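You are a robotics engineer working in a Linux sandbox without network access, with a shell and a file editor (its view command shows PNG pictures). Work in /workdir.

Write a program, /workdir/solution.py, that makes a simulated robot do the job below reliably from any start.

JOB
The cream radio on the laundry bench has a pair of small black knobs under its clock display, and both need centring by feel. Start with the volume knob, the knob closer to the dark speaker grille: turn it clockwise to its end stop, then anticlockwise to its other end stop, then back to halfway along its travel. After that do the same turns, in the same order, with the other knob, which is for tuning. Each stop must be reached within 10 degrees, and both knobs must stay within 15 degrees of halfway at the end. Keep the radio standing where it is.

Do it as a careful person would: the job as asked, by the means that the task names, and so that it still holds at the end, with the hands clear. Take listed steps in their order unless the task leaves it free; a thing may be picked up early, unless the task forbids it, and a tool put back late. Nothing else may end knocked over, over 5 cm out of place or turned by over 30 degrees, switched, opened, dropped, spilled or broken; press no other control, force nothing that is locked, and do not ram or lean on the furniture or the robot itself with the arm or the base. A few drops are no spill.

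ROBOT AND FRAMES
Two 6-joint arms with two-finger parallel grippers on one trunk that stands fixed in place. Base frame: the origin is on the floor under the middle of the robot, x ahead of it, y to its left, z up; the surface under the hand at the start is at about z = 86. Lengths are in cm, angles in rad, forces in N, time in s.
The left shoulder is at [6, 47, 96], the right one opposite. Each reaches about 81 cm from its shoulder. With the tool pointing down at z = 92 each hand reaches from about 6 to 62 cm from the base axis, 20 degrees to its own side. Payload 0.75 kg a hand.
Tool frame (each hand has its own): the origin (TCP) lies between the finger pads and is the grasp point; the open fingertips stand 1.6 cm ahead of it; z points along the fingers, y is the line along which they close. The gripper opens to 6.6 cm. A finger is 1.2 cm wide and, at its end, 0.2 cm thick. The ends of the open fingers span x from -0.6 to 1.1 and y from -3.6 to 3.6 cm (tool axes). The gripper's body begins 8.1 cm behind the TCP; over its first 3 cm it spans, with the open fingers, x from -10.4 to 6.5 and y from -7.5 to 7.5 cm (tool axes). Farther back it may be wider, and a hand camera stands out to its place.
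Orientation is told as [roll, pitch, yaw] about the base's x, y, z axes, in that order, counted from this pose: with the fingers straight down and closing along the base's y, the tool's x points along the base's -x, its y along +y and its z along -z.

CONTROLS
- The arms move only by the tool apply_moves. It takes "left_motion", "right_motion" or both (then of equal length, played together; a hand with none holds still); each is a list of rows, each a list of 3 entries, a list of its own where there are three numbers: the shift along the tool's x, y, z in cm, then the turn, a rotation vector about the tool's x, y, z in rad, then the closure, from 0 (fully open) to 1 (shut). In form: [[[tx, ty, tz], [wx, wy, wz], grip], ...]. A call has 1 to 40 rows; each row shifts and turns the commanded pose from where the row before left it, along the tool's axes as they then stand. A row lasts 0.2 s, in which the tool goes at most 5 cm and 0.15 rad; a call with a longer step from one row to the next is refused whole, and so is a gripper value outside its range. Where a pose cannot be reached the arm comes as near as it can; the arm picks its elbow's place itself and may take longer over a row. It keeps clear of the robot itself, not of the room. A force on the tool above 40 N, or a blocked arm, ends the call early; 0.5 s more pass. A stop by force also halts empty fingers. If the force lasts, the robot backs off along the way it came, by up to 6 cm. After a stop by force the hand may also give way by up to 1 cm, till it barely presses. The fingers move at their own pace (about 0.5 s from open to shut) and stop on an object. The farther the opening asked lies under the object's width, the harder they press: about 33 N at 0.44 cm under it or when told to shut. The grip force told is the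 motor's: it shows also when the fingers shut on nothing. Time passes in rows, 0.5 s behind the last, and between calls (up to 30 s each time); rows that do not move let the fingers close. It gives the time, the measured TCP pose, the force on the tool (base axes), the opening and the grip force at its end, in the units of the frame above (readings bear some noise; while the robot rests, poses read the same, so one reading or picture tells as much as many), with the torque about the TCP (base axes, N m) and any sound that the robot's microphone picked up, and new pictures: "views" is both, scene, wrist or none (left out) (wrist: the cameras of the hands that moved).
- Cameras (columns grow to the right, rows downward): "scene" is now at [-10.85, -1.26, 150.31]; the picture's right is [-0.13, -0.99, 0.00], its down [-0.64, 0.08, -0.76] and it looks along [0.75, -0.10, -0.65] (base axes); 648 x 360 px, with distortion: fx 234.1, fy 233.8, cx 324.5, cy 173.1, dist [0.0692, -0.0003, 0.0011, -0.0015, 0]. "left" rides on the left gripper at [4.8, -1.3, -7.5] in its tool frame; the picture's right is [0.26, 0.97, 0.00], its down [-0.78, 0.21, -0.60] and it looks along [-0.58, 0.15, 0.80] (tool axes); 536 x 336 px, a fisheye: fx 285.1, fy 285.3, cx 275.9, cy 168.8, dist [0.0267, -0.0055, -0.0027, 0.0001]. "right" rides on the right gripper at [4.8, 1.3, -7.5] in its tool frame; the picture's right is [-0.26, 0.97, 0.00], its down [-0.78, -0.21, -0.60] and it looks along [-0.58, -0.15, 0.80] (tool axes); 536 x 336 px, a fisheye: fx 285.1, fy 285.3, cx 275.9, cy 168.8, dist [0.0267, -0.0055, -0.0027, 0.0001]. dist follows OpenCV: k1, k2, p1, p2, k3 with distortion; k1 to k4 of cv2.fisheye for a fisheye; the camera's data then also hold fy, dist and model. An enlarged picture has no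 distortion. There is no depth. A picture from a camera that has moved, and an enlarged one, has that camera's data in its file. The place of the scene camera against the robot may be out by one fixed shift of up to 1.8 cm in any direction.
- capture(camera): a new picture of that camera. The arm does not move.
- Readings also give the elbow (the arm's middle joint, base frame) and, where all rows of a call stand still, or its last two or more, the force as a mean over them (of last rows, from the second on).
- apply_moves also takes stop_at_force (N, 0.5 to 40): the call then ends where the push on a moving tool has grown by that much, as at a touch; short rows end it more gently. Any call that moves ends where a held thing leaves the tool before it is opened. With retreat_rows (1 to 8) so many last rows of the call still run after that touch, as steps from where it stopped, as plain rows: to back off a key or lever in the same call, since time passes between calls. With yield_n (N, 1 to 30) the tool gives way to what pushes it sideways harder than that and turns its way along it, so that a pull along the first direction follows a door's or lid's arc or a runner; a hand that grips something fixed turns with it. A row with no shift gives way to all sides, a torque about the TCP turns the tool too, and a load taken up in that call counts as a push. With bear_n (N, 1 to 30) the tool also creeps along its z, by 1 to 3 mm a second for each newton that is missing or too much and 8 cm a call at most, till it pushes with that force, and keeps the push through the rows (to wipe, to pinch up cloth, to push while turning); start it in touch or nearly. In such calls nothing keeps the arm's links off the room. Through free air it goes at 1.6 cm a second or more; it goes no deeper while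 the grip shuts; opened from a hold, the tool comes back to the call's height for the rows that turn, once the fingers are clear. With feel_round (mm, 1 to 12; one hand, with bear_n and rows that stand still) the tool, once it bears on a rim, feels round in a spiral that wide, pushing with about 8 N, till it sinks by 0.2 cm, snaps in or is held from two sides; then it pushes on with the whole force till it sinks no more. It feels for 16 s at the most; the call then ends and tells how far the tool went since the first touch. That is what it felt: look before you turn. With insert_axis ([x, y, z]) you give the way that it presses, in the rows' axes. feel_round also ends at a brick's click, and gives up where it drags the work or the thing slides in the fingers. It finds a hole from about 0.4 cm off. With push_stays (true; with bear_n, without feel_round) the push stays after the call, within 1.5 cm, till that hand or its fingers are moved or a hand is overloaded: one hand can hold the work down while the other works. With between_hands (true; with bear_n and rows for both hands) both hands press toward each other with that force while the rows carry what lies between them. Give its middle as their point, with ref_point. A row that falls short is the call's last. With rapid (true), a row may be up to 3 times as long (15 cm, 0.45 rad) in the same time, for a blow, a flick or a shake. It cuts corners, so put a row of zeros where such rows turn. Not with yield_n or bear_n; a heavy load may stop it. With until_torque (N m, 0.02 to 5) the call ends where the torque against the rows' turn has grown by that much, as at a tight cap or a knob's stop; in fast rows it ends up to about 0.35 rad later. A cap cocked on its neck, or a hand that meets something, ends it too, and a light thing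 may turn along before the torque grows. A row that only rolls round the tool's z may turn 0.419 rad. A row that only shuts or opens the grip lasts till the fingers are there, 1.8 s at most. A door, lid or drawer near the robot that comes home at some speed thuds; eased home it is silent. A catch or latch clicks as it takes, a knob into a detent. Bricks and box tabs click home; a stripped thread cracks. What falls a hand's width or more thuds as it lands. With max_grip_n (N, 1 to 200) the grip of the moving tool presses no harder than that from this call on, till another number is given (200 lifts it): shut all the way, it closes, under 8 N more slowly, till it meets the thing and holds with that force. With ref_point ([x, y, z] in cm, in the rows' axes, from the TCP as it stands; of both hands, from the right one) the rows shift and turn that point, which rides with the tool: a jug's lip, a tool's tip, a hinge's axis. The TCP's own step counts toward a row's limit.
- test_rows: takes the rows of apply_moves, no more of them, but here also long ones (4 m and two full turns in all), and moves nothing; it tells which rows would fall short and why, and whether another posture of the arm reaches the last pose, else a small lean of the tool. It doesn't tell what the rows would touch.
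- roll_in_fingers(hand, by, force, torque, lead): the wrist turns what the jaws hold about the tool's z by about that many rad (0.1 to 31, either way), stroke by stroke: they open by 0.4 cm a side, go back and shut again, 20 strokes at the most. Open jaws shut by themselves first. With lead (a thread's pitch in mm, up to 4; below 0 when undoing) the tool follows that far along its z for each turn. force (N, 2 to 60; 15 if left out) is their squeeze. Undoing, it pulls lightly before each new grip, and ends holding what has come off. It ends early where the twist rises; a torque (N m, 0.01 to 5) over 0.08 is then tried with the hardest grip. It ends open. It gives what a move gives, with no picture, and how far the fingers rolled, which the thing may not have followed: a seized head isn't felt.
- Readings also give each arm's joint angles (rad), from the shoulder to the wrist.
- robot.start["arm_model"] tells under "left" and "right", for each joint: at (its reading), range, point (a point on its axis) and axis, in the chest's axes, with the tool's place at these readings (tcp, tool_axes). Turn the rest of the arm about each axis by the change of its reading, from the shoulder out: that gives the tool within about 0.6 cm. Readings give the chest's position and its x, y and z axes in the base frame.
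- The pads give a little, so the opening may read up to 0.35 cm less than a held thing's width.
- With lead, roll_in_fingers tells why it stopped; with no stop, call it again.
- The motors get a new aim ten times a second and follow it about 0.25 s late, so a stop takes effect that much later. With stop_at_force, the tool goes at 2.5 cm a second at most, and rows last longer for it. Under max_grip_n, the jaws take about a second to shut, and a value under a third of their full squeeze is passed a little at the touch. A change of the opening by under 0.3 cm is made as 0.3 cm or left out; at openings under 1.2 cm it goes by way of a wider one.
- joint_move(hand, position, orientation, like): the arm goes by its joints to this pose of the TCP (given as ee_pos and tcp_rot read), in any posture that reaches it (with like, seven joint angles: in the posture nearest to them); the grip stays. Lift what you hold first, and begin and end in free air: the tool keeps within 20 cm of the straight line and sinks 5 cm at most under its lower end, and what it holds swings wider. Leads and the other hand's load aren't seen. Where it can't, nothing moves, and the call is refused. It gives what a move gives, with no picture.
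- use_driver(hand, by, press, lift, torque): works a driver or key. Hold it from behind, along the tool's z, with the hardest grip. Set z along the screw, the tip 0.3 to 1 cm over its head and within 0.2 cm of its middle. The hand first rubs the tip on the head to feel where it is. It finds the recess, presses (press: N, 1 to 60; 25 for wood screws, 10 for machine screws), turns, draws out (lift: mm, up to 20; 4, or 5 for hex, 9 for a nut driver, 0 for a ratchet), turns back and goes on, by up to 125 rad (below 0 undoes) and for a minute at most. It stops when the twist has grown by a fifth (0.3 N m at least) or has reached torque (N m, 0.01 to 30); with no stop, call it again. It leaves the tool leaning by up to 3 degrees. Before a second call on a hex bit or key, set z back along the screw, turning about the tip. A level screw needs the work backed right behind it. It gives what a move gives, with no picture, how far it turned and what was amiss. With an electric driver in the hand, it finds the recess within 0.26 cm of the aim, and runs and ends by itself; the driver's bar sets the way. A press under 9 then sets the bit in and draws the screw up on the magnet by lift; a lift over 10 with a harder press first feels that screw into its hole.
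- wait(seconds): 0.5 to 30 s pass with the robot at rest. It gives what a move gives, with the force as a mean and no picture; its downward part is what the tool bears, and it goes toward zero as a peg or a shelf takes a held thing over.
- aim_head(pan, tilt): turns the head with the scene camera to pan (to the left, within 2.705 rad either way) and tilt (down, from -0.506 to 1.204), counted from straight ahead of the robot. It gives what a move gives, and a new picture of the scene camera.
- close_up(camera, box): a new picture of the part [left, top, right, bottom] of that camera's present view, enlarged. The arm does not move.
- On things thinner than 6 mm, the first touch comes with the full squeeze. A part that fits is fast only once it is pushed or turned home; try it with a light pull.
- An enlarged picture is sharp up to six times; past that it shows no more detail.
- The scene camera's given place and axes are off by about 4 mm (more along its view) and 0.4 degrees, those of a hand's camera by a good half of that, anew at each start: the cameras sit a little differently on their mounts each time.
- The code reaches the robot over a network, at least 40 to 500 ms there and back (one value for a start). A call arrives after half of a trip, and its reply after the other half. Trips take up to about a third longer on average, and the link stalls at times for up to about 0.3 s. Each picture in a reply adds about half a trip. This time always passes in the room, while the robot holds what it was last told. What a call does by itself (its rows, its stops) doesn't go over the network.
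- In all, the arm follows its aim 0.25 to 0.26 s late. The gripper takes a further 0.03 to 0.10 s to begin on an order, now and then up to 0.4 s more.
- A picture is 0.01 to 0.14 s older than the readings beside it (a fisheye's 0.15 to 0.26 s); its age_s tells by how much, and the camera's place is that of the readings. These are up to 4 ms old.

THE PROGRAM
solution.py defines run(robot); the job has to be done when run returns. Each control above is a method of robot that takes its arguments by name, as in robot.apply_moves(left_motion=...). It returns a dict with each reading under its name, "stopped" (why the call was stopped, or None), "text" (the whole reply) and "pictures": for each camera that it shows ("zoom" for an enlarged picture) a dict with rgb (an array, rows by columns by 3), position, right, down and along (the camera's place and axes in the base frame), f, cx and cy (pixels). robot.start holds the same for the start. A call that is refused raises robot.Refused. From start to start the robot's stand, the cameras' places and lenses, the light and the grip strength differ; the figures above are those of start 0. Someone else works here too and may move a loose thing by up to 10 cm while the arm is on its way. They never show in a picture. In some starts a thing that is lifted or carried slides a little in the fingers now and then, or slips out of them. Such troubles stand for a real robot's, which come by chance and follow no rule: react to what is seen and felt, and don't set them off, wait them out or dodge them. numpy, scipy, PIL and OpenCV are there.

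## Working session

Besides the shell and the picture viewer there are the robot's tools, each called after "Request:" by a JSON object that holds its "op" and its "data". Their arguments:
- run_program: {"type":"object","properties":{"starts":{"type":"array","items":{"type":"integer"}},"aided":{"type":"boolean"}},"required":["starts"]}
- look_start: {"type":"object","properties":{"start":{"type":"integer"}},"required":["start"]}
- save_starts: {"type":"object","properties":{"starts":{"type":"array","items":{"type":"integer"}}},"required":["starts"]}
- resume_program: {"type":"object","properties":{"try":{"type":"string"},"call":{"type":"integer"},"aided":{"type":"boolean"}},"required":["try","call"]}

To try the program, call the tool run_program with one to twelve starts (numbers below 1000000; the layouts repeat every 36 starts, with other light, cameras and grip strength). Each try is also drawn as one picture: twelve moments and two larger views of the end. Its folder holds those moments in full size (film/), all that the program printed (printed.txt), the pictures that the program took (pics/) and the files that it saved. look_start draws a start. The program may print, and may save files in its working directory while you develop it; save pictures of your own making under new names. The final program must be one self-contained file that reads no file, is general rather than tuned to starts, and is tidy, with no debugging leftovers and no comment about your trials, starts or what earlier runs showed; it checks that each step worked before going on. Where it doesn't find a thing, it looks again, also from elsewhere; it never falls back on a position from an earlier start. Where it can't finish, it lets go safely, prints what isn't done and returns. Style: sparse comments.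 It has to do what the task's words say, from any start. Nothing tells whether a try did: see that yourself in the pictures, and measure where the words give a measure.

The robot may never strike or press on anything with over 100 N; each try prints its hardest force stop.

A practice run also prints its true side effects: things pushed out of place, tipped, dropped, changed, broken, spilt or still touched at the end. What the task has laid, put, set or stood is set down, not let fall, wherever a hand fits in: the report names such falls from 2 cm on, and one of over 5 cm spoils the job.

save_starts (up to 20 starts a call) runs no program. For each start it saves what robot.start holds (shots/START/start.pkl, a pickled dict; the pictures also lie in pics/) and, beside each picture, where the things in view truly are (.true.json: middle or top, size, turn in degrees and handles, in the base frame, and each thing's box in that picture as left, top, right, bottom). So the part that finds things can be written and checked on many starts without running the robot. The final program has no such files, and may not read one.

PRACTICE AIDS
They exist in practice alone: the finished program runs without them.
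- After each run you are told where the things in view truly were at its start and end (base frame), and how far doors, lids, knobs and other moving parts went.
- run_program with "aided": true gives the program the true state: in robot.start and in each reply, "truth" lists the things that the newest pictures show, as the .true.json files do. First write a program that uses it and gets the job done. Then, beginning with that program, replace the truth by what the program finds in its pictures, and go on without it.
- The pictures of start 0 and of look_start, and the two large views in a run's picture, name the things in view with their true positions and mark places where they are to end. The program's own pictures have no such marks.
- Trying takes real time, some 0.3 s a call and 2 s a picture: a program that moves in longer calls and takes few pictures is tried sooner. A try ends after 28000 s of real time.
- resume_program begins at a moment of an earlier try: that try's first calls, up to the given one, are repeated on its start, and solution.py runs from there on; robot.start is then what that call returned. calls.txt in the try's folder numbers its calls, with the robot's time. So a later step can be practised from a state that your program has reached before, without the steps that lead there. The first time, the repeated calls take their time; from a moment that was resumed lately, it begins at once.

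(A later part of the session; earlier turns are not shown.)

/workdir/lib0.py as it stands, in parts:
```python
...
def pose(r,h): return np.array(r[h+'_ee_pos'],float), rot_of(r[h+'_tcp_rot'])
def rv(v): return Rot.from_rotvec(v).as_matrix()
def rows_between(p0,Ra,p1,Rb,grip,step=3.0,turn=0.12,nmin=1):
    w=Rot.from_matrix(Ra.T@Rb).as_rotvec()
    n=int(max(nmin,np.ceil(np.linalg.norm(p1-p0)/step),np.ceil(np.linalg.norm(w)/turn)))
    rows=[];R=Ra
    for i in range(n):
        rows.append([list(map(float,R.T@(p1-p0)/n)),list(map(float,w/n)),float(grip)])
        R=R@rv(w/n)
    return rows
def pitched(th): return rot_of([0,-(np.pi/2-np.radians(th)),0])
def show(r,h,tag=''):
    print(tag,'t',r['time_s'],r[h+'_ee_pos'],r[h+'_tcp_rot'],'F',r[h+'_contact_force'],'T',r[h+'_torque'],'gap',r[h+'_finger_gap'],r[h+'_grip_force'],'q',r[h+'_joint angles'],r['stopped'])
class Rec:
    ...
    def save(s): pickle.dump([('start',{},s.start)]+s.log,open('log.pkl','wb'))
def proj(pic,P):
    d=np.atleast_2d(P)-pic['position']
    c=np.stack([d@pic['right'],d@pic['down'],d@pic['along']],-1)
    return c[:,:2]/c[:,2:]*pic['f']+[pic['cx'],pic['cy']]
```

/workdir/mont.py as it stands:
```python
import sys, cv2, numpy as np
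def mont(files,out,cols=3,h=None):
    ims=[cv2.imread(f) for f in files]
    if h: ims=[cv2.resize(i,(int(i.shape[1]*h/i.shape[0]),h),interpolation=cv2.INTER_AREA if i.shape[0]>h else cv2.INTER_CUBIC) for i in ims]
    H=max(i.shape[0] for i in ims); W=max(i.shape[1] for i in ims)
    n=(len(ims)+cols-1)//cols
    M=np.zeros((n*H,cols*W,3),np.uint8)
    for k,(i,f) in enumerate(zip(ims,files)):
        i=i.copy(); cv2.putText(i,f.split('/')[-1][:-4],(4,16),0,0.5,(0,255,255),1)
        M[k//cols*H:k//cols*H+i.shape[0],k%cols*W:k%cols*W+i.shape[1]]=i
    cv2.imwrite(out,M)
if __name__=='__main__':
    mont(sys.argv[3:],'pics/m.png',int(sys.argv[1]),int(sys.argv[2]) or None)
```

View /workdir/pics/m.png

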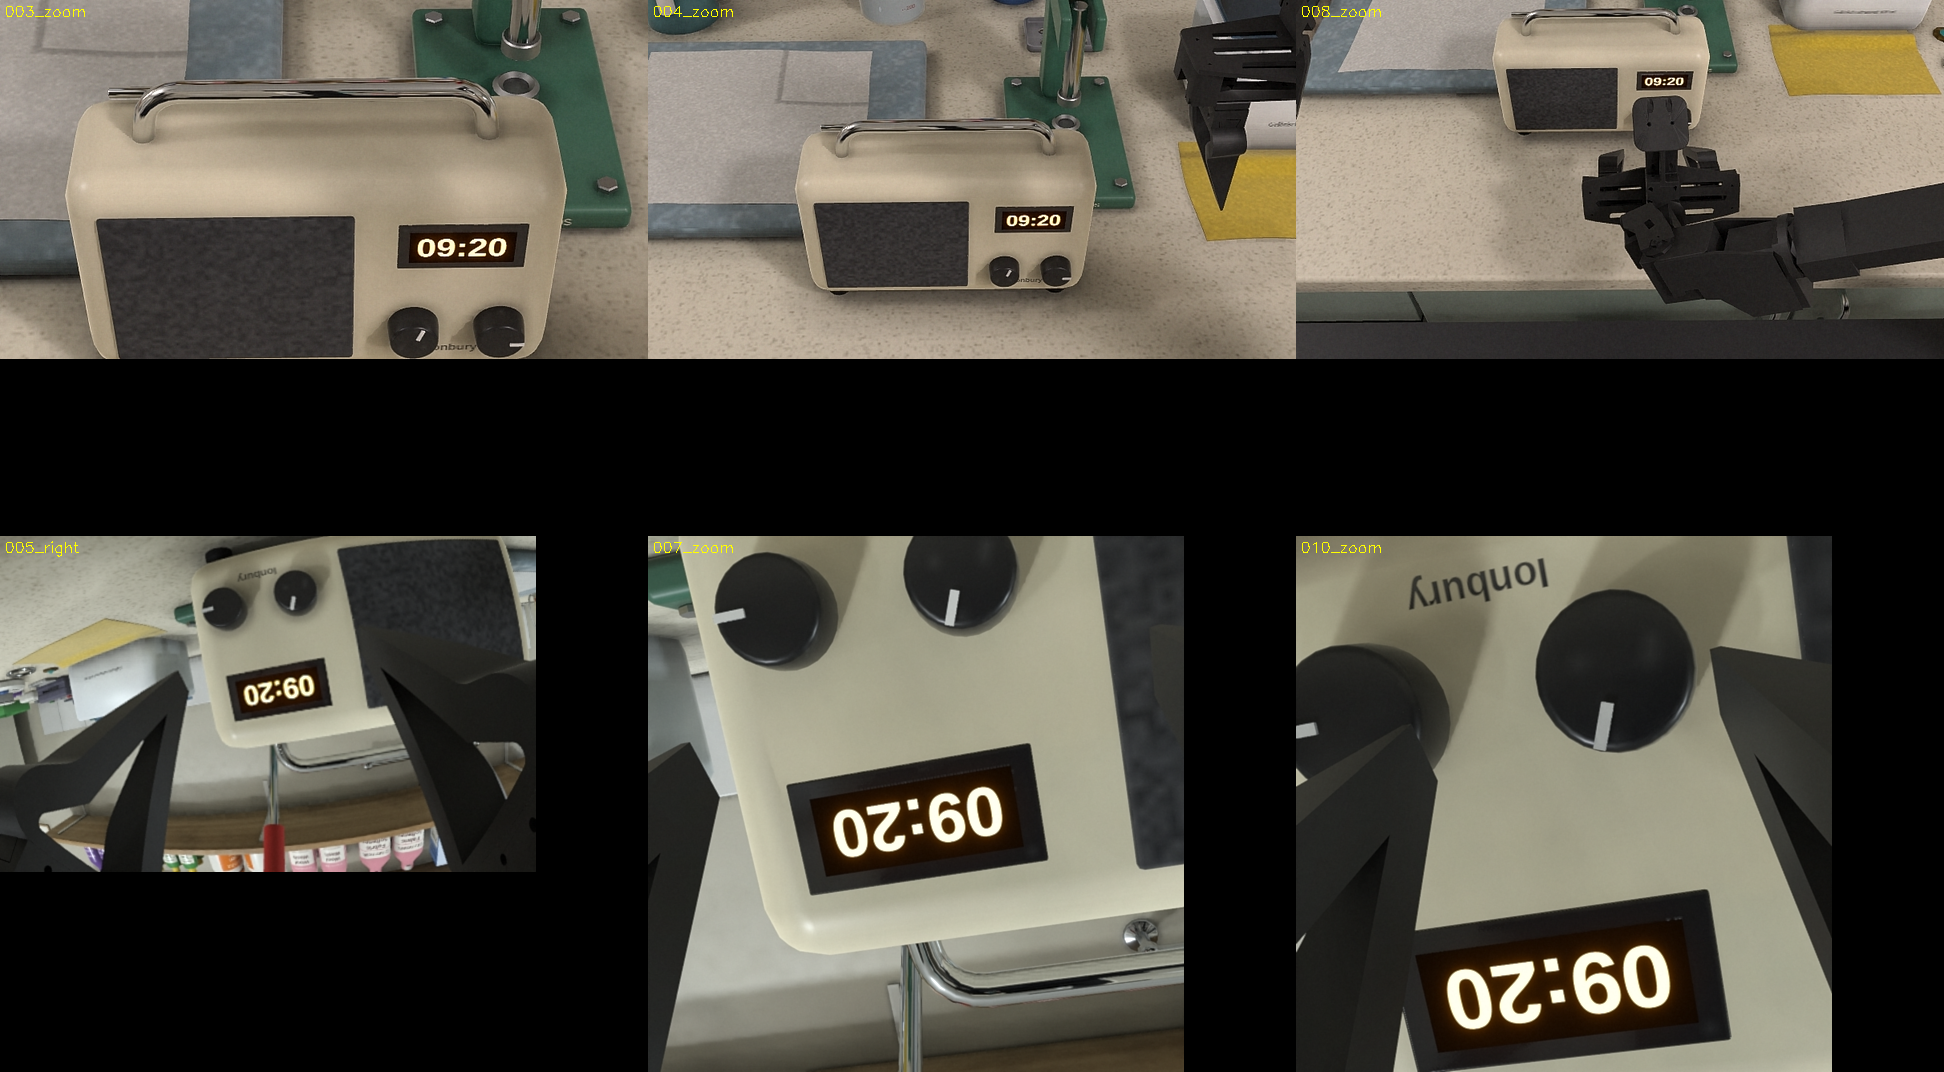

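```bash
cd /workdir; cat > g1.py <<'E'
from lib0 import *
L=pickle.load(open('runs/004_start0/log.pkl','rb'))
last=None; out=[]
for i,(n,k,r) in enumerate(L):
    if 'right_ee_pos' in r: last=r
    if n=='close_up' and 4<i<12:
        pic=r['pictures']['zoom']; im=cv2.resize(pic['rgb'],None,fx=1.5,fy=1.5,interpolation=cv2.INTER_CUBIC)
        im=(255*(im/255.)**0.6).astype(np.uint8)
        p,R=pose(last,'right')
        v=R.T@(p-pic['position']); a=0 if abs(v[1])>abs(v[0]) else 1
        for s in range(-12,13,2):
            for z in range(-24,5,2):
                q=np.zeros(3); q[a]=s; q[2]=z
                u=(proj(pic,p+R@q)[0]+.5)*1.5-.5
                cv2.circle(im,tuple(int(x) for x in u),2,(255,0,0) if s==0 or z%10==0 else (0,255,0),-1)
        out.append(im)
        print(i,a,v)
H=max(o.shape[0] for o in out);W=max(o.shape[1] for o in out)
out=[cv2.copyMakeBorder(o,0,H-o.shape[0],0,W-o.shape[1],0) for o in out]
cv2.imwrite('pics/m.png',np.vstack([np.hstack(out[:2]),np.hstack(out[2:4])])[:,:,::-1])
E
python3 g1.py
```

```text
6 0 [  0.52886078 -54.2658731    8.39015033]
7 0 [  0.52886078 -54.2658731    8.39015033]
9 1 [53.92683545 -6.85511091  8.14529145]
10 1 [53.92683545 -6.85511091  8.14529145]
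```

View /workdir/pics/m.png

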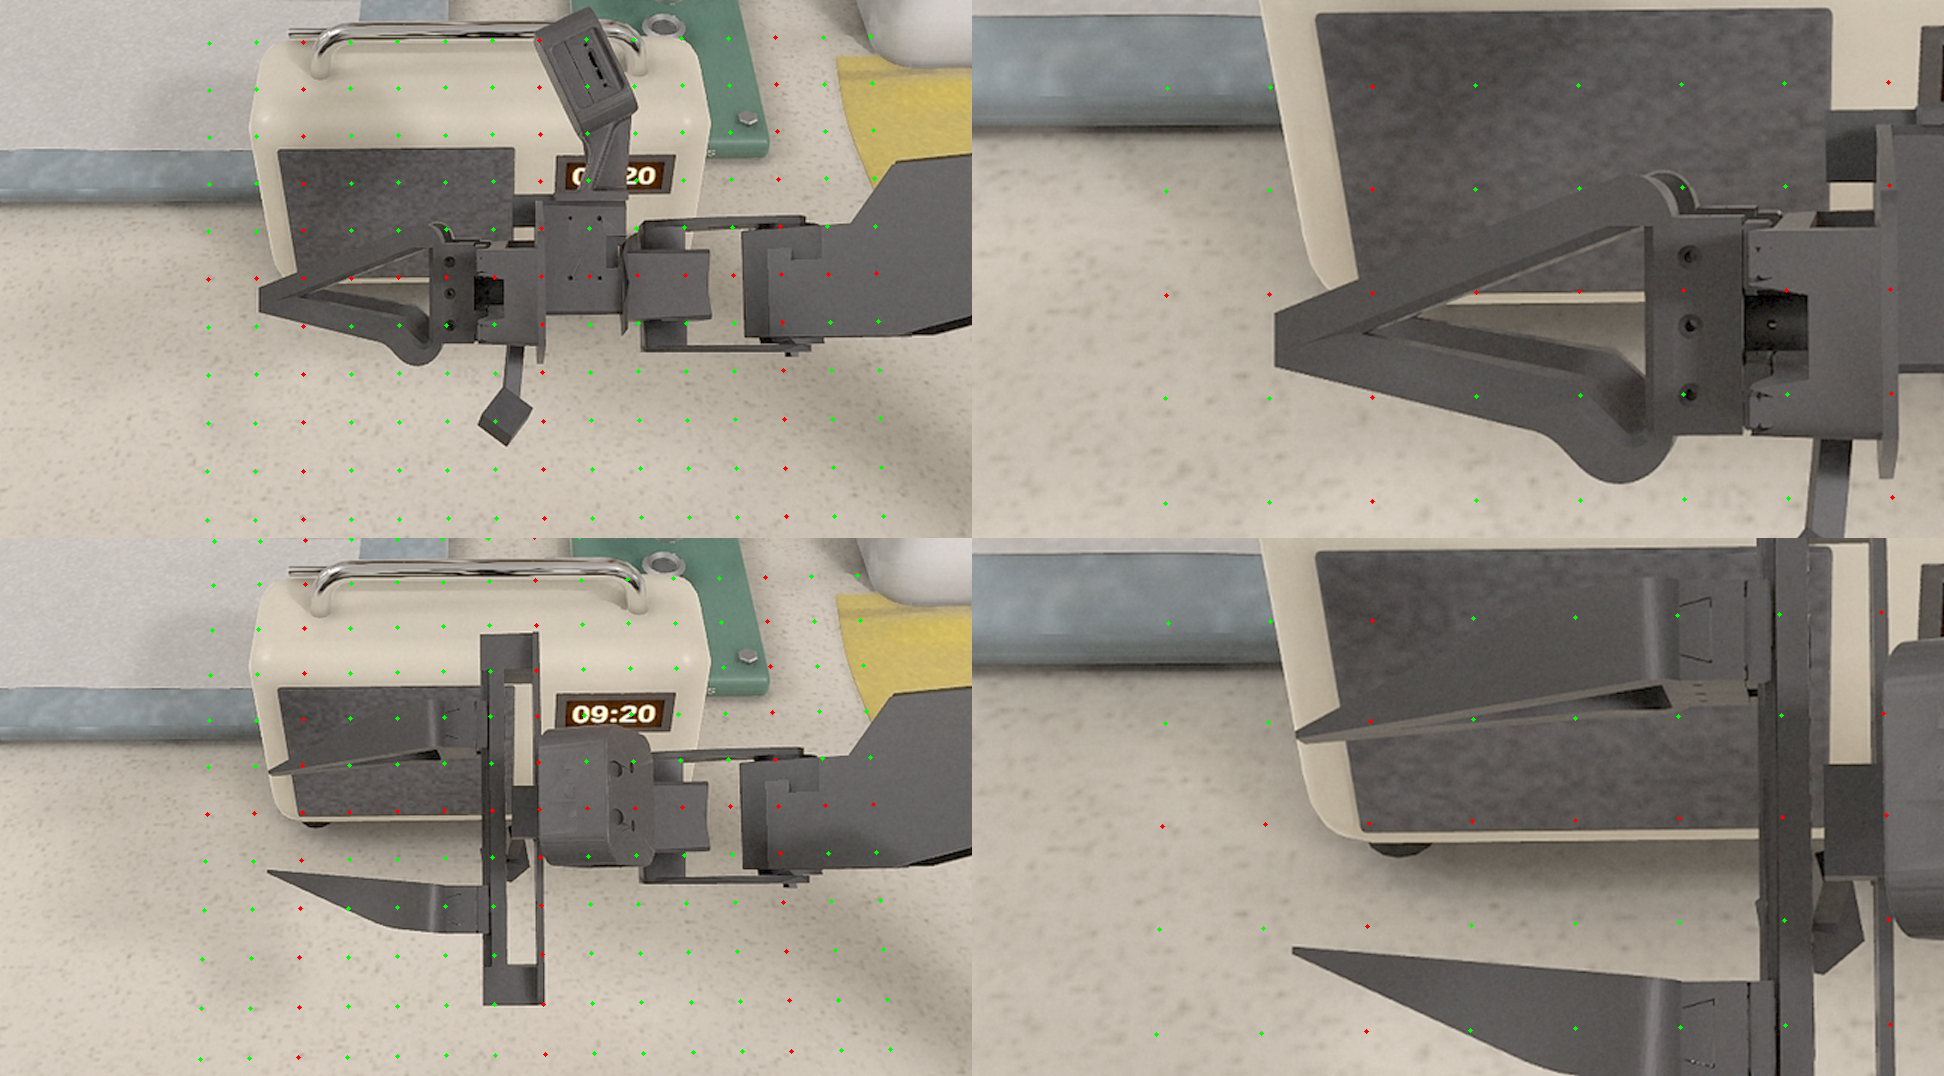

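```bash
cd /workdir; cat >> lib0.py <<'E'
class Kin:
    J=[0,1,3,4,5,6]
    def __init__(s,start,h):
        m=start['arm_model'][h]; c=np.array(start['chest position'])
        s.at=np.array(m['at'])[s.J]; s.rng=np.array(m['range'])[s.J]
        s.pt=np.array(m['point'])[s.J]+c; s.ax=np.array(m['axis'])[s.J]; s.ax/=np.linalg.norm(s.ax,axis=1)[:,None]
        s.p=np.array(m['tcp'])+c; s.R=Rot.from_matrix(np.array(m['tool_axes']).T).as_matrix()
    def fk(s,q,jac=False):
        R=np.eye(3); t=np.zeros(3); A=[];P=[]
        for a,p,d in zip(s.ax,s.pt,q-s.at):
            A.append(R@a); P.append(R@p+t)
            Q=rv(a*d); t=t+R@(p-Q@p); R=R@Q
        p=R@s.p+t; Rt=R@s.R
        if jac: return p,Rt,np.array([np.r_[np.cross(a,p-x),a] for a,x in zip(A,P)]).T
        return p,Rt
    def ik(s,p,R,q):
        q=q.copy()
        for _ in range(60):
            p0,Ra,J=s.fk(q,True)
            e=np.r_[p-p0,Rot.from_matrix(R@Ra.T).as_rotvec()]
            if np.abs(e).max()<1e-5: break
            d=np.linalg.solve(J,e); q+=d*min(1,0.3/np.abs(d).max())
        return q
E
cat > k1.py <<'E'
from lib0 import *
np.set_printoptions(precision=3,suppress=True,linewidth=150)
L=pickle.load(open('runs/004_start0/log.pkl','rb'))
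st=L[0][2]
K=Kin(st,'right')
for n,k,r in L:
    if 'right_ee_pos' in r:
        q=np.array(r['right_joint angles'])[K.J]; p,R=K.fk(q); p1,R1=pose(r,'right')
        print((p-p1),np.degrees(Rot.from_matrix(R@R1.T).as_rotvec()))
for h,ys in (('right',(-19,-9.4,-4.7,0.3,5.3,12)),('left',(-9.4,0,5.3,15))):
  K=Kin(st,h)
  for y in ys:
    print(h,y)
    q=np.array([1.3,.5,1.7,-1.3,1.1,2.0]) if h=='right' else np.array([1.3,.5,1.7,1.3,1.1,2.0])*[1,1,1,-1,1,1]
    for ph in (0,20,40,0,-20,-40):
        R=rv([np.radians(ph),0,0])@pitched(28)
        q=K.ik(np.array([40,y,91.6])-R@[.25,0,1.5],R,q)
        print('  ',ph,q)
E
python3 k1.py
```

```text
[-0.011 -0.013 -0.026] [-0.061  0.102 -0.022]
[ 0.025  0.017 -0.016] [ 0.026  0.027 -0.022]
[ 0.025  0.017 -0.006] [ 0.026  0.027 -0.022]
[-0.002 -0.001  0.076] [ 0.056 -0.035 -0.06 ]
[-0.045  0.034 -0.135] [-0.134  0.102  0.033]
[-0.008 -0.015 -0.029] [ 0.027 -0.001  0.001]
[ 0.03   0.021 -0.01 ] [-0.04  -0.082 -0.059]
[0.016 0.001 0.005] [-0.014 -0.071  0.005]
[ 0.054 -0.013 -0.12 ] [-0.064  0.023 -0.126]
[-0.035  0.031 -0.025] [ 0.015  0.072 -0.068]
[-0.029  0.006 -0.027] [-0.044  0.036 -0.043]
[-0.038  0.013  0.01 ] [-0.011  0.098 -0.035]
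[-0.011 -0.027  0.025] [ 0.03  -0.001 -0.09 ]
[ 0.023 -0.016 -0.02 ] [ 0.012  0.038 -0.063]
[-0.007  0.011 -0.046] [-0.065  0.134  0.069]
[ 0.036  0.018 -0.055] [-0.012  0.005 -0.122]
[ 0.018 -0.001  0.001] [ 0.004  0.001 -0.046]
[-0.025  0.009 -0.028] [-0.026  0.03   0.081]
[ 0.014  0.005 -0.091] [-0.032  0.085  0.06 ]
right -19
   0 [ 1.074  0.2    2.21  -1.57   0.888  2.282]
   20 [ 1.015  0.144  2.33  -1.862  0.768  2.81 ]
   40 [ 0.953  0.143  2.435 -2.26   0.782  3.443]
   0 [ 1.074  0.2    2.21  -1.57   0.888  2.282]
   -20 [ 1.122  0.291  2.091 -1.42   1.065  1.888]
   -40 [ 1.158  0.401  1.984 -1.368  1.25   1.575]
right -9.4
   0 [ 1.187  0.412  1.853 -1.39   0.983  2.113]
   20 [ 1.152  0.346  1.997 -1.62   0.836  2.608]
   40 [ 1.115  0.326  2.12  -1.967  0.796  3.215]
   0 [ 1.187  0.412  1.853 -1.39   0.983  2.113]
   -20 [ 1.217  0.509  1.705 -1.284  1.171  1.724]
   -40 [ 1.24   0.622  1.568 -1.267  1.36   1.397]
right -4.7
   0 [ 1.226  0.527  1.648 -1.315  1.033  2.016]
   20 [ 1.198  0.453  1.808 -1.518  0.87   2.5  ]
   40 [ 1.168  0.423  1.943 -1.843  0.804  3.093]
   0 [ 1.226  0.527  1.648 -1.315  1.033  2.016]
   -20 [ 1.251  0.632  1.479 -1.23   1.23   1.627]
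   -40 [ 1.27   0.753  1.316 -1.231  1.422  1.288]
right 0.3
   0 [ 1.26   0.663  1.396 -1.24   1.094  1.899]
   20 [ 1.237  0.576  1.582 -1.414  0.912  2.373]
   40 [ 1.214  0.535  1.734 -1.715  0.817  2.953]
   0 [ 1.26   0.663  1.396 -1.24   1.094  1.899]
   -20 [ 1.281  0.785  1.188 -1.179  1.304  1.502]
   -40 [ 1.297  0.93   0.969 -1.204  1.504  1.136]
right 5.3
   0 [ 1.288  0.829  1.08  -1.167  1.172  1.755]
   20 [ 1.269  0.718  1.316 -1.313  0.965  2.229]
   40 [ 1.25   0.66   1.496 -1.587  0.837  2.796]
   0 [ 1.288  0.829  1.08  -1.167  1.172  1.755]
   -20 [ 1.305  0.998  0.773 -1.134  1.407  1.323]
   -40 [ 1.319  1.337  0.157 -1.205  1.671  0.766]
right 12
   0 [ 1.319  1.424 -0.098 -1.023  1.47   1.232]
   20 [ 1.304  1.588 -0.419 -0.967  1.386  1.396]
   40 [ 1.289  1.753 -0.698 -0.923  1.278  1.598]
   0 [ 1.319  1.133  0.488 -1.069  1.32   1.492]
   -20 [ 1.333  1.148  0.488 -1.084  1.489  1.21 ]
   -40 [ 1.344  1.178  0.488 -1.146  1.646  0.948]
left -9.4
   0 [ 1.308  1.027  0.696 -1.103  1.269  1.583]
   20 [ 1.323  1.324  0.127 -1.098  1.565  1.041]
   40 [ 1.335  1.355  0.127 -1.184  1.701  0.767]
   0 [ 1.308  1.522 -0.304 -1.023  1.519  1.136]
   -20 [ 1.292  1.697 -0.649 -0.945  1.446  1.289]
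   -40 [ 1.275  1.836 -0.872 -0.894  1.325  1.516]
left 0
   0 [ 1.259  0.655  1.411 -1.244  1.091  1.906]
   20 [ 1.279  0.775  1.206 -1.182  1.3    1.51 ]
   40 [ 1.295  0.918  0.992 -1.205  1.499  1.146]
   0 [ 1.259  0.655  1.411 -1.244  1.091  1.906]
   -20 [ 1.235  0.569  1.596 -1.42   0.91   2.38 ]
   -40 [ 1.212  0.528  1.747 -1.721  0.816  2.961]
left 5.3
   0 [ 1.222  0.512  1.675 -1.323  1.027  2.029]
   20 [ 1.247  0.616  1.509 -1.236  1.223  1.64 ]
   40 [ 1.267  0.735  1.35  -1.235  1.414  1.303]
   0 [ 1.222  0.512  1.675 -1.323  1.027  2.029]
   -20 [ 1.193  0.439  1.832 -1.529  0.866  2.513]
   -40 [ 1.163  0.411  1.966 -1.857  0.803  3.108]
left 15
   0 [ 1.129  0.286  2.069 -1.488  0.928  2.215]
   20 [ 1.168  0.379  1.939 -1.358  1.109  1.824]
   40 [ 1.197  0.488  1.822 -1.32   1.294  1.506]
   0 [ 1.129  0.286  2.069 -1.488  0.928  2.215]
   -20 [ 1.082  0.227  2.198 -1.752  0.797  2.727]
   -40 [ 1.033  0.217  2.31  -2.127  0.789  3.349]
```

```bash
cd /workdir; cat lib0.py > solution.py; cat >> solution.py <<'E'
def run(robot):
    robot=Rec(robot)
    try: body(robot)
    finally: robot.save()
def body(robot):
    r=robot.start
    T={t['name']:t for t in r['truth']}
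    k=np.array(T['radio volume knob']['centre'])
    pl,Rl=pose(r,'left'); pr,Rr=pose(r,'right')
    r=robot.apply_moves(left_motion=rows_between(pl,Rl,np.array([24,30,112.]),Rl,0))
    r=robot.aim_head(pan=0,tilt=0.8)
    sc=r['pictures']['scene']
    def zoom(P,w):
        u=proj(sc,P)[0]
        return robot.close_up(camera='scene',box=[int(u[0]-w),int(u[1]-w*0.56),int(u[0]+w),int(u[1]+w*.56)])
    zoom(k+[0,5,3],58)
    cur=[pr,Rr]
    def go(p,R,g,**kw):
        r=robot.apply_moves(right_motion=rows_between(cur[0],cur[1],p,R,g)+[[[0,0,0],[0,0,0],g]]*2,**kw)
        cur[:]=[p,R]; 
        p1,R1=pose(r,'right')
        print('aim',p.round(2),'err',(p1-p).round(2),np.degrees(Rot.from_matrix(R1@R.T).as_rotvec()).round(1),end=''); show(r,'right')
        return r
    Rp=pitched(28)
    ax=np.array([1.,0,0])
    go(k+[-16,0,8],Rp,0.0,views='wrist')
    go(k+[-14,0,5],pitched(40),0.0,views='wrist')
    go(k+[-12,-8,4],rv([0,0,0.4])@pitched(36),0.0,views='wrist')
    go(k+[-12,5,4],rv([0,0,-0.4])@pitched(36),0.0,views='wrist')
    for d in (12,8,5):
        go(k+[-d,0,1.5],Rp,0.0,views='wrist')
    for ph in (0,15,30,15,0,-15,-30,-15,0):
        R=rv(ax*np.radians(ph))@Rp
        go(k+[-2.2,0,0]-R@[0.25,0,1.5],R,0.35,views='wrist')
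    go(k+[-12,0,4],Rp,0.0,views='wrist')
    for g in (0.3,0.55,1.0):
        go(k+[-12,0,4],Rp,g,views='wrist')
E
```

```text
(no output)
```

Request:
{"op": "run_program", "data": {"starts": [0,2], "aided": true}}

```text
start 0: the program ran to its end; ended at 41 s after 23 calls; force stops 0; side effects: none; picture: runs/005_start0/film.png
truly, at the start (base frame, cm): radio volume knob middle [40.0, -4.7, 91.6], turned to 20.0 degrees (shut 0.0, open 270.0); radio tuning knob middle [40.0, -9.4, 91.6], turned to 90.0 degrees (shut 0.0, open 270.0); radio middle [45.1, 0.5, 95.6], turned -90.0 degrees; stud press lever middle [55.3, -13.0, 116.9], turned to -0.0 degrees (shut 0.0, open 32.0); stud press ram middle [64.4, -13.0, 97.6], slid to -0.0 (shut 0.0, open 3.1); ultrasonic cleaner time button middle [65.8, -32.5, 97.8], slid to -0.0 (shut 0.0, open 0.2); yellow bib middle [56.9, -36.9, 86.1], its own corners [[49.1, -48.0, 86.1], [64.2, -48.0, 86.1], [64.6, -26.3, 86.1], [48.9, -26.2, 86.1]], 100% lying open
truly, at the end (base frame, cm): radio volume knob middle [40.0, -4.7, 91.6], turned to 20.0 degrees (shut 0.0, open 270.0); radio tuning knob middle [40.0, -9.4, 91.6], turned to 90.0 degrees (shut 0.0, open 270.0); radio middle [45.1, 0.5, 95.6], turned -90.0 degrees; stud press lever middle [55.3, -13.0, 116.9], turned to -0.0 degrees (shut 0.0, open 32.0); stud press ram middle [64.4, -13.0, 97.6], slid to -0.0 (shut 0.0, open 3.1); yellow bib middle [56.9, -36.9, 86.1], its own corners [[49.1, -48.0, 86.1], [64.2, -48.0, 86.1], [64.6, -26.3, 86.1], [48.9, -26.2, 86.1]], 100% lying open
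truly, parts that move: radio volume knob turns from 0 (shut) to 270 (open) degrees: 20 at the start, 20 to 20 on the way, 20 at the end; radio tuning knob turns from 0 (shut) to 270 (open) degrees: 90 at the start, 90 to 90 on the way, 90 at the end; stud press lever turns from 0 (shut) to 32 (open) degrees: -0 at the start, -0 to -0 on the way, -0 at the end; stud press ram slides from 0 (shut) to 31 (open) mm: -0 at the start, -0 to -0 on the way, -0 at the end; ultrasonic cleaner time button slides from 0 (shut) to 2 (open) mm: -0 at the start, -0 to -0 on the way, -0 at the end
6, -1.44, 0.946, 2.391] None
aim [36.59 -5.16 92.4 ] err [ 0.02  0.06 -1.18] [-1.3  0.2 -0.1] t 23.1 [36.61, -5.1, 91.22] [0.857, -0.883, -0.732] F [4.3, 16.4, -7.6] T [-0.05, -0.12, -0.3] gap 4.3 0.1 q [1.236, 0.442, 0.0, 1.908, -1.646, 0.864, 2.801] None
aim [36.59 -4.94 92.49] err [-0.   -0.21  0.13] [-0.   0.  -0.2] t 24.8 [36.59, -5.15, 92.62] [0.518, -1.021, -0.456] F [-3.5, -14.5, 2.3] T [0.14, 0.09, 0.34] gap 4.3 0.0 q [1.253, 0.442, 0.0, 1.81, -1.436, 0.941, 2.391] None
aim [36.59 -4.7  92.52] err [ 0.05 -0.23  0.18] [0.3 0.  0.1] t 26.6 [36.64, -4.93, 92.7] [0.01, -1.082, -0.007] F [-3.5, -16.8, 1.5] T [0.14, 0.04, 0.33] gap 4.3 0.0 q [1.271, 0.497, 0.0, 1.695, -1.306, 1.059, 2.049] None
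aim [36.59 -4.46 92.49] err [ 0.08 -0.18  0.24] [ 0.1  0.  -0.1] t 28.4 [36.67, -4.64, 92.73] [-0.515, -1.022, 0.448] F [-3.6, -17.5, 1.6] T [0.16, 0.03, 0.34] gap 4.3 0.0 q [1.288, 0.578, 0.0, 1.56, -1.229, 1.21, 1.747] None
aim [36.59 -4.24 92.4 ] err [ 0.11 -0.16  0.22] [0.2 0.1 0.2] t 30.1 [36.7, -4.4, 92.62] [-0.883, -0.872, 0.754] F [-3.6, -18.8, 2.3] T [0.16, 0.01, 0.35] gap 4.3 0.1 q [1.302, 0.661, 0.0, 1.44, -1.21, 1.351, 1.484] None
aim [36.59 -4.46 92.49] err [-0.07  0.04 -1.42] [-1.8  0.5  0.1] t 31.9 [36.52, -4.42, 91.07] [-0.564, -1.0, 0.494] F [4.4, 16.5, -7.2] T [0.06, 0.06, 0.16] gap 4.3 0.0 q [1.292, 0.618, 0.0, 1.548, -1.227, 1.215, 1.74] None
aim [36.59 -4.7  92.52] err [-0.11  0.04 -1.34] [-1.6  0.5  0. ] t 33.7 [36.48, -4.66, 91.18] [-0.059, -1.072, 0.052] F [4.0, 19.1, -6.0] T [-0.17, -0.03, -0.32] gap 4.3 0.0 q [1.276, 0.539, 0.0, 1.672, -1.295, 1.072, 2.037] None
aim [28.  -4.7 95.6] err [ 0.2   0.17 -1.09] [-1.4 -0.   0.1] t 35.7 [28.2, -4.53, 94.51] [-0.052, -1.082, 0.047] F [3.3, 16.0, -5.0] T [0.1, 0.06, 0.37] gap 6.6 0.1 q [1.464, 0.436, 0.0, 1.728, -1.199, 1.232, 2.049] None
aim [28.  -4.7 95.6] err [ 0.16  0.12 -1.07] [-1.5 -0.  -0. ] t 37.2 [28.16, -4.58, 94.53] [-0.054, -1.082, 0.047] F [3.2, 12.9, -5.0] T [0.17, 0.07, 0.35] gap 4.6 0.0 q [1.464, 0.436, 0.0, 1.73, -1.197, 1.236, 2.049] None
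aim [28.  -4.7 95.6] err [ 0.13  0.08 -1.07] [-1.3 -0.  -0.2] t 38.8 [28.13, -4.62, 94.53] [-0.049, -1.082, 0.04] F [3.6, 17.0, -5.7] T [0.06, 0.01, 0.16] gap 3.0 0.0 q [1.466, 0.435, 0.0, 1.731, -1.197, 1.236, 2.053] None
aim [28.  -4.7 95.6] err [ 0.12  0.04 -1.04] [-1.5 -0.  -0.2] t 40.4 [28.12, -4.66, 94.56] [-0.054, -1.082, 0.045] F [2.4, 8.1, -5.9] T [0.17, 0.06, 0.33] gap 0.0 25.4 q [1.466, 0.433, 0.0, 1.731, -1.197, 1.237, 2.049] None

start 2: the program ran to its end; ended at 38 s after 23 calls; force stops 0; side effects: none; picture: runs/005_start2/film.png
truly, at the start (base frame, cm): radio volume knob middle [40.0, 0.3, 91.6], turned to 20.0 degrees (shut 0.0, open 270.0); radio tuning knob middle [40.0, -4.4, 91.6], turned to 90.0 degrees (shut 0.0, open 270.0); radio middle [45.1, 5.5, 95.6], turned -90.0 degrees; stud press lever middle [55.3, -8.0, 116.9], turned to -0.0 degrees (shut 0.0, open 32.0); stud press ram middle [64.4, -8.0, 97.6], slid to -0.0 (shut 0.0, open 3.1); ultrasonic cleaner time button middle [65.8, -27.5, 97.8], slid to -0.0 (shut 0.0, open 0.2); yellow bib middle [56.9, -31.9, 86.1], its own corners [[49.1, -43.0, 86.1], [64.2, -43.0, 86.1], [64.6, -21.3, 86.1], [48.9, -21.2, 86.1]], 100% lying open; white napkin middle [66.5, 28.9, 88.2], its own corners [[52.2, 43.4, 88.3], [52.1, 15.3, 88.3], [80.3, 14.9, 88.3], [80.4, 43.0, 88.3]], 100% lying open; pressing board middle [66.5, 29.0, 87.1], turned -90.0 degrees; ultrasonic cleaner start button middle [65.9, -42.5, 97.8], slid to -0.0 (shut 0.0, open 0.2)
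truly, at the end (base frame, cm): radio volume knob middle [40.0, 0.3, 91.6], turned to 20.0 degrees (shut 0.0, open 270.0); radio tuning knob middle [40.0, -4.4, 91.6], turned to 90.0 degrees (shut 0.0, open 270.0); radio middle [45.1, 5.5, 95.6], turned -90.0 degrees; stud press lever middle [55.3, -8.0, 116.9], turned to -0.0 degrees (shut 0.0, open 32.0); stud press ram middle [64.4, -8.0, 97.6], slid to -0.0 (shut 0.0, open 3.1); yellow bib middle [56.9, -31.9, 86.1], its own corners [[49.1, -43.0, 86.1], [64.2, -43.0, 86.1], [64.6, -21.3, 86.1], [48.9, -21.2, 86.1]], 100% lying open
truly, parts that move: radio volume knob turns from 0 (shut) to 270 (open) degrees: 20 at the start, 20 to 20 on the way, 20 at the end; radio tuning knob turns from 0 (shut) to 270 (open) degrees: 90 at the start, 90 to 90 on the way, 90 at the end; stud press lever turns from 0 (shut) to 32 (open) degrees: -0 at the start, -0 to -0 on the way, -0 at the end; stud press ram slides from 0 (shut) to 31 (open) mm: -0 at the start, -0 to -0 on the way, -0 at the end; ultrasonic cleaner time button slides from 0 (shut) to 2 (open) mm: -0 at the start, -0 to -0 on the way, -0 at the end; ultrasonic cleaner start button slides from 0 (shut) to 2 (open) mm: -0 at the start, -0 to -0 on the way, -0 at the end
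] None
aim [36.59 -0.16 92.4 ] err [-0.65  0.37 -1.44] [-1.7  0.4  0.8] t 21.7 [35.94, 0.21, 90.96] [0.845, -0.885, -0.708] F [-1.4, 16.4, -6.4] T [-0.12, -0.24, -0.38] gap 4.29 0.1 q [1.286, 0.56, 0.0, 1.691, -1.531, 0.888, 2.663] None
aim [3.659e+01 6.000e-02 9.249e+01] err [-0.46  0.2   0.14] [-0.1  0.2  0.7] t 23.4 [36.13, 0.26, 92.63] [0.511, -1.019, -0.435] F [-7.0, -16.1, 1.5] T [0.17, 0.11, 0.5] gap 4.29 0.0 q [1.297, 0.569, 0.0, 1.576, -1.346, 0.983, 2.264] None
aim [36.59  0.3  92.52] err [-0.24  0.03  0.13] [0.  0.2 0.2] t 25.0 [36.35, 0.33, 92.65] [0.001, -1.079, 0.002] F [-4.7, -17.8, 2.8] T [0.23, 0.27, 0.32] gap 4.29 0.0 q [1.307, 0.639, 0.0, 1.435, -1.229, 1.124, 1.927] None
aim [36.59  0.54 92.49] err [-0.04  0.08  0.24] [0.1 0.1 0.2] t 26.7 [36.55, 0.62, 92.73] [-0.513, -1.02, 0.452] F [-5.1, -19.1, 1.0] T [0.24, 0.04, 0.46] gap 4.29 0.1 q [1.318, 0.728, 0.0, 1.278, -1.175, 1.278, 1.623] None
aim [36.59  0.76 92.4 ] err [ 0.09 -0.14  0.13] [0.2 0.  0. ] t 28.4 [36.68, 0.62, 92.53] [-0.884, -0.872, 0.752] F [-4.2, -19.3, 1.8] T [0.24, 0.24, 0.33] gap 4.29 0.0 q [1.326, 0.826, 0.0, 1.131, -1.175, 1.428, 1.354] None
aim [36.59  0.54 92.49] err [-0.13 -0.02 -1.57] [-1.8  0.3 -0.3] t 30.0 [36.46, 0.52, 90.92] [-0.567, -1.002, 0.489] F [4.9, 20.6, -5.7] T [-0.21, 0.01, -0.46] gap 4.29 0.0 q [1.319, 0.768, 0.0, 1.265, -1.175, 1.292, 1.623] None
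aim [36.59  0.3  92.52] err [-0.05 -0.09 -1.5 ] [-2.   0.5 -0.2] t 31.7 [36.54, 0.21, 91.02] [-0.075, -1.073, 0.063] F [4.5, 19.3, -6.2] T [-0.16, -0.05, -0.43] gap 4.29 0.1 q [1.306, 0.677, 0.0, 1.422, -1.229, 1.133, 1.92] None
aim [28.   0.3 95.6] err [ 0.24  0.22 -1.35] [-1.5 -0.  -0. ] t 33.5 [28.24, 0.52, 94.25] [-0.054, -1.082, 0.047] F [2.8, 15.6, -5.0] T [0.19, 0.08, 0.46] gap 6.6 0.1 q [1.475, 0.585, 0.0, 1.477, -1.164, 1.281, 1.951] None
aim [28.   0.3 95.6] err [ 0.22  0.14 -1.35] [-1.5 -0.  -0. ] t 35.0 [28.22, 0.44, 94.25] [-0.054, -1.082, 0.047] F [2.2, 17.0, -4.3] T [-0.02, 0.01, 0.14] gap 4.6 0.1 q [1.475, 0.583, 0.0, 1.48, -1.164, 1.281, 1.953] None
aim [28.   0.3 95.6] err [ 0.19  0.14 -1.33] [-1.5 -0.  -0. ] t 36.5 [28.19, 0.44, 94.27] [-0.054, -1.082, 0.047] F [2.2, 12.8, -5.8] T [0.02, 0.0, 0.19] gap 2.99 0.1 q [1.477, 0.581, 0.0, 1.48, -1.164, 1.283, 1.953] None
aim [28.   0.3 95.6] err [ 0.18  0.13 -1.31] [-1.5 -0.  -0. ] t 37.9 [28.18, 0.43, 94.29] [-0.054, -1.082, 0.047] F [2.6, 11.8, -3.8] T [0.01, -0.03, 0.08] gap 0.0 25.2 q [1.477, 0.581, 0.0, 1.482, -1.164, 1.283, 1.953] None
```

```bash
cd /workdir; cut -c1-75,135-260 runs/005_start0/printed.txt; cut -c1-75,135-260 runs/005_start2/printed.txt; P=runs/005_start0/pics; python3 mont.py 4 300 $(ls $P/*_right.png | tail -20)
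```

```text
aim [24.  -4.7 99.6] err [ 0.08 -0.2   0.18] [ 0.1 -0.2  0.3] t 7.1 [24.08,[0.11, 0.29, 0.23] gap 6.6 0.1 q [1.56, 0.323, 0.0, 1.712, -1.136, 1.347, 1.983] None
aim [26.  -4.7 96.6] err [-0.07 -0.18  0.26] [-0.1 -0.7 -0.3] t 8.7 [25.93,8] T [-0.17, -0.23, -0.21] gap 6.6 0.1 q [1.464, 0.33, 0.0, 1.686, -0.96, 1.22, 1.866] None
aim [ 28.  -12.7  95.6] err [ 0.    0.17 -0.51] [-1.  -0.3  0.1] t 10.7 [28.3] T [-0.1, -0.08, -0.29] gap 6.6 0.1 q [1.328, 0.005, 0.0, 2.257, -1.344, 0.735, 1.925] None
aim [28.   0.3 95.6] err [ 0.03 -0.04  0.17] [-0.  -0.3  0.3] t 13.2 [28.03] T [0.2, -0.13, 0.26] gap 6.6 0.0 q [1.44, 0.742, 0.0, 1.051, -0.904, 1.648, 1.906] None
aim [28.  -4.7 93.1] err [ 0.18 -0.08 -1.05] [-1.8 -0.  -0.4] t 15.2 [28.18 T [-0.13, -0.04, -0.32] gap 6.6 0.1 q [1.464, 0.482, 0.0, 1.751, -1.216, 1.218, 2.11] None
aim [32.  -4.7 93.1] err [-0.16 -0.29 -0.77] [-1.4  0.  -0.3] t 16.8 [31.84 T [-0.07, -0.07, -0.35] gap 6.6 0.1 q [1.379, 0.482, 0.0, 1.737, -1.255, 1.152, 2.079] None
aim [35.  -4.7 93.1] err [-0.03 -0.26  0.01] [-0.4  0.  -0.2] t 18.1 [34.97] T [-0.06, -0.03, -0.36] gap 6.6 0.1 q [1.309, 0.482, 0.0, 1.705, -1.279, 1.1, 2.044] None
aim [36.59 -4.7  92.52] err [-0.09 -0.21  0.25] [-0.2 -0.3 -0.1] t 19.5 [36.1] T [-0.12, -0.01, -0.26] gap 4.3 0.2 q [1.276, 0.501, 0.0, 1.689, -1.304, 1.072, 2.044] None
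aim [36.59 -4.94 92.49] err [ 0.01  0.07 -1.29] [-1.5  0.1  0. ] t 21.3 [36 T [-0.11, -0.1, -0.35] gap 4.3 0.0 q [1.257, 0.48, 0.0, 1.796, -1.44, 0.946, 2.391] None
aim [36.59 -5.16 92.4 ] err [ 0.02  0.06 -1.18] [-1.3  0.2 -0.1] t 23.1 [366] T [-0.05, -0.12, -0.3] gap 4.3 0.1 q [1.236, 0.442, 0.0, 1.908, -1.646, 0.864, 2.801] None
aim [36.59 -4.94 92.49] err [-0.   -0.21  0.13] [-0.   0.  -0.2] t 24.8 [362.3] T [0.14, 0.09, 0.34] gap 4.3 0.0 q [1.253, 0.442, 0.0, 1.81, -1.436, 0.941, 2.391] None
aim [36.59 -4.7  92.52] err [ 0.05 -0.23  0.18] [0.3 0.  0.1] t 26.6 [36.64T [0.14, 0.04, 0.33] gap 4.3 0.0 q [1.271, 0.497, 0.0, 1.695, -1.306, 1.059, 2.049] None
aim [36.59 -4.46 92.49] err [ 0.08 -0.18  0.24] [ 0.1  0.  -0.1] t 28.4 [361.6] T [0.16, 0.03, 0.34] gap 4.3 0.0 q [1.288, 0.578, 0.0, 1.56, -1.229, 1.21, 1.747] None
aim [36.59 -4.24 92.4 ] err [ 0.11 -0.16  0.22] [0.2 0.1 0.2] t 30.1 [36.7,T [0.16, 0.01, 0.35] gap 4.3 0.1 q [1.302, 0.661, 0.0, 1.44, -1.21, 1.351, 1.484] None
aim [36.59 -4.46 92.49] err [-0.07  0.04 -1.42] [-1.8  0.5  0.1] t 31.9 [36] T [0.06, 0.06, 0.16] gap 4.3 0.0 q [1.292, 0.618, 0.0, 1.548, -1.227, 1.215, 1.74] None
aim [36.59 -4.7  92.52] err [-0.11  0.04 -1.34] [-1.6  0.5  0. ] t 33.7 [36.0] T [-0.17, -0.03, -0.32] gap 4.3 0.0 q [1.276, 0.539, 0.0, 1.672, -1.295, 1.072, 2.037] None
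aim [28.  -4.7 95.6] err [ 0.2   0.17 -1.09] [-1.4 -0.   0.1] t 35.7 [28.2,T [0.1, 0.06, 0.37] gap 6.6 0.1 q [1.464, 0.436, 0.0, 1.728, -1.199, 1.232, 2.049] None
aim [28.  -4.7 95.6] err [ 0.16  0.12 -1.07] [-1.5 -0.  -0. ] t 37.2 [28.16 T [0.17, 0.07, 0.35] gap 4.6 0.0 q [1.464, 0.436, 0.0, 1.73, -1.197, 1.236, 2.049] None
aim [28.  -4.7 95.6] err [ 0.13  0.08 -1.07] [-1.3 -0.  -0.2] t 38.8 [28.13T [0.06, 0.01, 0.16] gap 3.0 0.0 q [1.466, 0.435, 0.0, 1.731, -1.197, 1.236, 2.053] None
aim [28.  -4.7 95.6] err [ 0.12  0.04 -1.04] [-1.5 -0.  -0.2] t 40.4 [28.12T [0.17, 0.06, 0.33] gap 0.0 25.4 q [1.466, 0.433, 0.0, 1.731, -1.197, 1.237, 2.049] None
aim [24.   0.3 99.6] err [-0.02 -0.16  0.31] [-0.1  0.   0. ] t 6.6 [23.98,T [0.2, 0.29, 0.34] gap 6.6 0.0 q [1.564, 0.478, 0.0, 1.452, -1.11, 1.4, 1.885] None
aim [26.   0.3 96.6] err [-0.24 -0.05  0.41] [-0.3 -0.7 -0.1] t 8.1 [25.76, T [-0.26, -0.23, -0.31] gap 6.6 0.1 q [1.48, 0.487, 0.0, 1.426, -0.929, 1.295, 1.784] None
aim [28.  -7.7 95.6] err [-0.09  0.19 -0.68] [-1.  -0.2 -0.2] t 10.0 [27.91 T [-0.18, -0.14, -0.37] gap 6.6 0.1 q [1.367, 0.147, 0.0, 2.072, -1.279, 0.777, 1.874] None
aim [28.   5.3 95.6] err [ 0.07 -0.03  0.06] [ 0.1 -0.4  0.2] t 12.5 [28.07] T [0.32, 0.08, 0.38] gap 6.6 0.2 q [1.45, 1.047, 0.0, 0.475, -0.937, 1.822, 1.696] None
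aim [28.   0.3 93.1] err [ 0.24 -0.21 -1.36] [-1.7  0.1 -0.5] t 14.4 [28.24T [-0.26, -0.08, -0.47] gap 6.6 0.0 q [1.473, 0.62, 0.0, 1.506, -1.175, 1.264, 2.011] None
aim [32.   0.3 93.1] err [ 0.01 -0.27 -0.76] [-0.9  0.2 -0.5] t 15.8 [32.01 T [-0.12, -0.06, -0.43] gap 6.6 0.0 q [1.395, 0.618, 0.0, 1.487, -1.201, 1.201, 1.976] None
aim [35.   0.3 93.1] err [-0.03 -0.18  0.2 ] [ 0.1  0.1 -0.4] t 17.1 [34.97 [-0.17, -0.06, -0.43] gap 6.6 0.1 q [1.335, 0.616, 0.0, 1.452, -1.215, 1.157, 1.937] None
aim [36.59  0.3  92.52] err [-0.26 -0.06  0.21] [-0.1 -0.2 -0.1] t 18.4 [36.4] T [-0.22, -0.18, -0.32] gap 4.29 0.1 q [1.309, 0.641, 0.0, 1.433, -1.232, 1.134, 1.93] None
aim [3.659e+01 6.000e-02 9.249e+01] err [-0.45  0.32 -1.59] [-1.7  0.6  0.1, 17.5, -5.1] T [-0.17, -0.1, -0.34] gap 4.29 0.0 q [1.299, 0.613, 0.0, 1.557, -1.339, 0.993, 2.262] None
aim [36.59 -0.16 92.4 ] err [-0.65  0.37 -1.44] [-1.7  0.4  0.8] t 21.7 [35.4] T [-0.12, -0.24, -0.38] gap 4.29 0.1 q [1.286, 0.56, 0.0, 1.691, -1.531, 0.888, 2.663] None
aim [3.659e+01 6.000e-02 9.249e+01] err [-0.46  0.2   0.14] [-0.1  0.2  0.7.0, -16.1, 1.5] T [0.17, 0.11, 0.5] gap 4.29 0.0 q [1.297, 0.569, 0.0, 1.576, -1.346, 0.983, 2.264] None
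aim [36.59  0.3  92.52] err [-0.24  0.03  0.13] [0.  0.2 0.2] t 25.0 [36.35T [0.23, 0.27, 0.32] gap 4.29 0.0 q [1.307, 0.639, 0.0, 1.435, -1.229, 1.124, 1.927] None
aim [36.59  0.54 92.49] err [-0.04  0.08  0.24] [0.1 0.1 0.2] t 26.7 [36.55T [0.24, 0.04, 0.46] gap 4.29 0.1 q [1.318, 0.728, 0.0, 1.278, -1.175, 1.278, 1.623] None
aim [36.59  0.76 92.4 ] err [ 0.09 -0.14  0.13] [0.2 0.  0. ] t 28.4 [36.68 T [0.24, 0.24, 0.33] gap 4.29 0.0 q [1.326, 0.826, 0.0, 1.131, -1.175, 1.428, 1.354] None
aim [36.59  0.54 92.49] err [-0.13 -0.02 -1.57] [-1.8  0.3 -0.3] t 30.0 [367] T [-0.21, 0.01, -0.46] gap 4.29 0.0 q [1.319, 0.768, 0.0, 1.265, -1.175, 1.292, 1.623] None
aim [36.59  0.3  92.52] err [-0.05 -0.09 -1.5 ] [-2.   0.5 -0.2] t 31.7 [362] T [-0.16, -0.05, -0.43] gap 4.29 0.1 q [1.306, 0.677, 0.0, 1.422, -1.229, 1.133, 1.92] None
aim [28.   0.3 95.6] err [ 0.24  0.22 -1.35] [-1.5 -0.  -0. ] t 33.5 [28.24T [0.19, 0.08, 0.46] gap 6.6 0.1 q [1.475, 0.585, 0.0, 1.477, -1.164, 1.281, 1.951] None
aim [28.   0.3 95.6] err [ 0.22  0.14 -1.35] [-1.5 -0.  -0. ] t 35.0 [28.22T [-0.02, 0.01, 0.14] gap 4.6 0.1 q [1.475, 0.583, 0.0, 1.48, -1.164, 1.281, 1.953] None
aim [28.   0.3 95.6] err [ 0.19  0.14 -1.33] [-1.5 -0.  -0. ] t 36.5 [28.19T [0.02, 0.0, 0.19] gap 2.99 0.1 q [1.477, 0.581, 0.0, 1.48, -1.164, 1.283, 1.953] None
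aim [28.   0.3 95.6] err [ 0.18  0.13 -1.31] [-1.5 -0.  -0. ] t 37.9 [28.18T [0.01, -0.03, 0.08] gap 0.0 25.2 q [1.477, 0.581, 0.0, 1.482, -1.164, 1.283, 1.953] None
```

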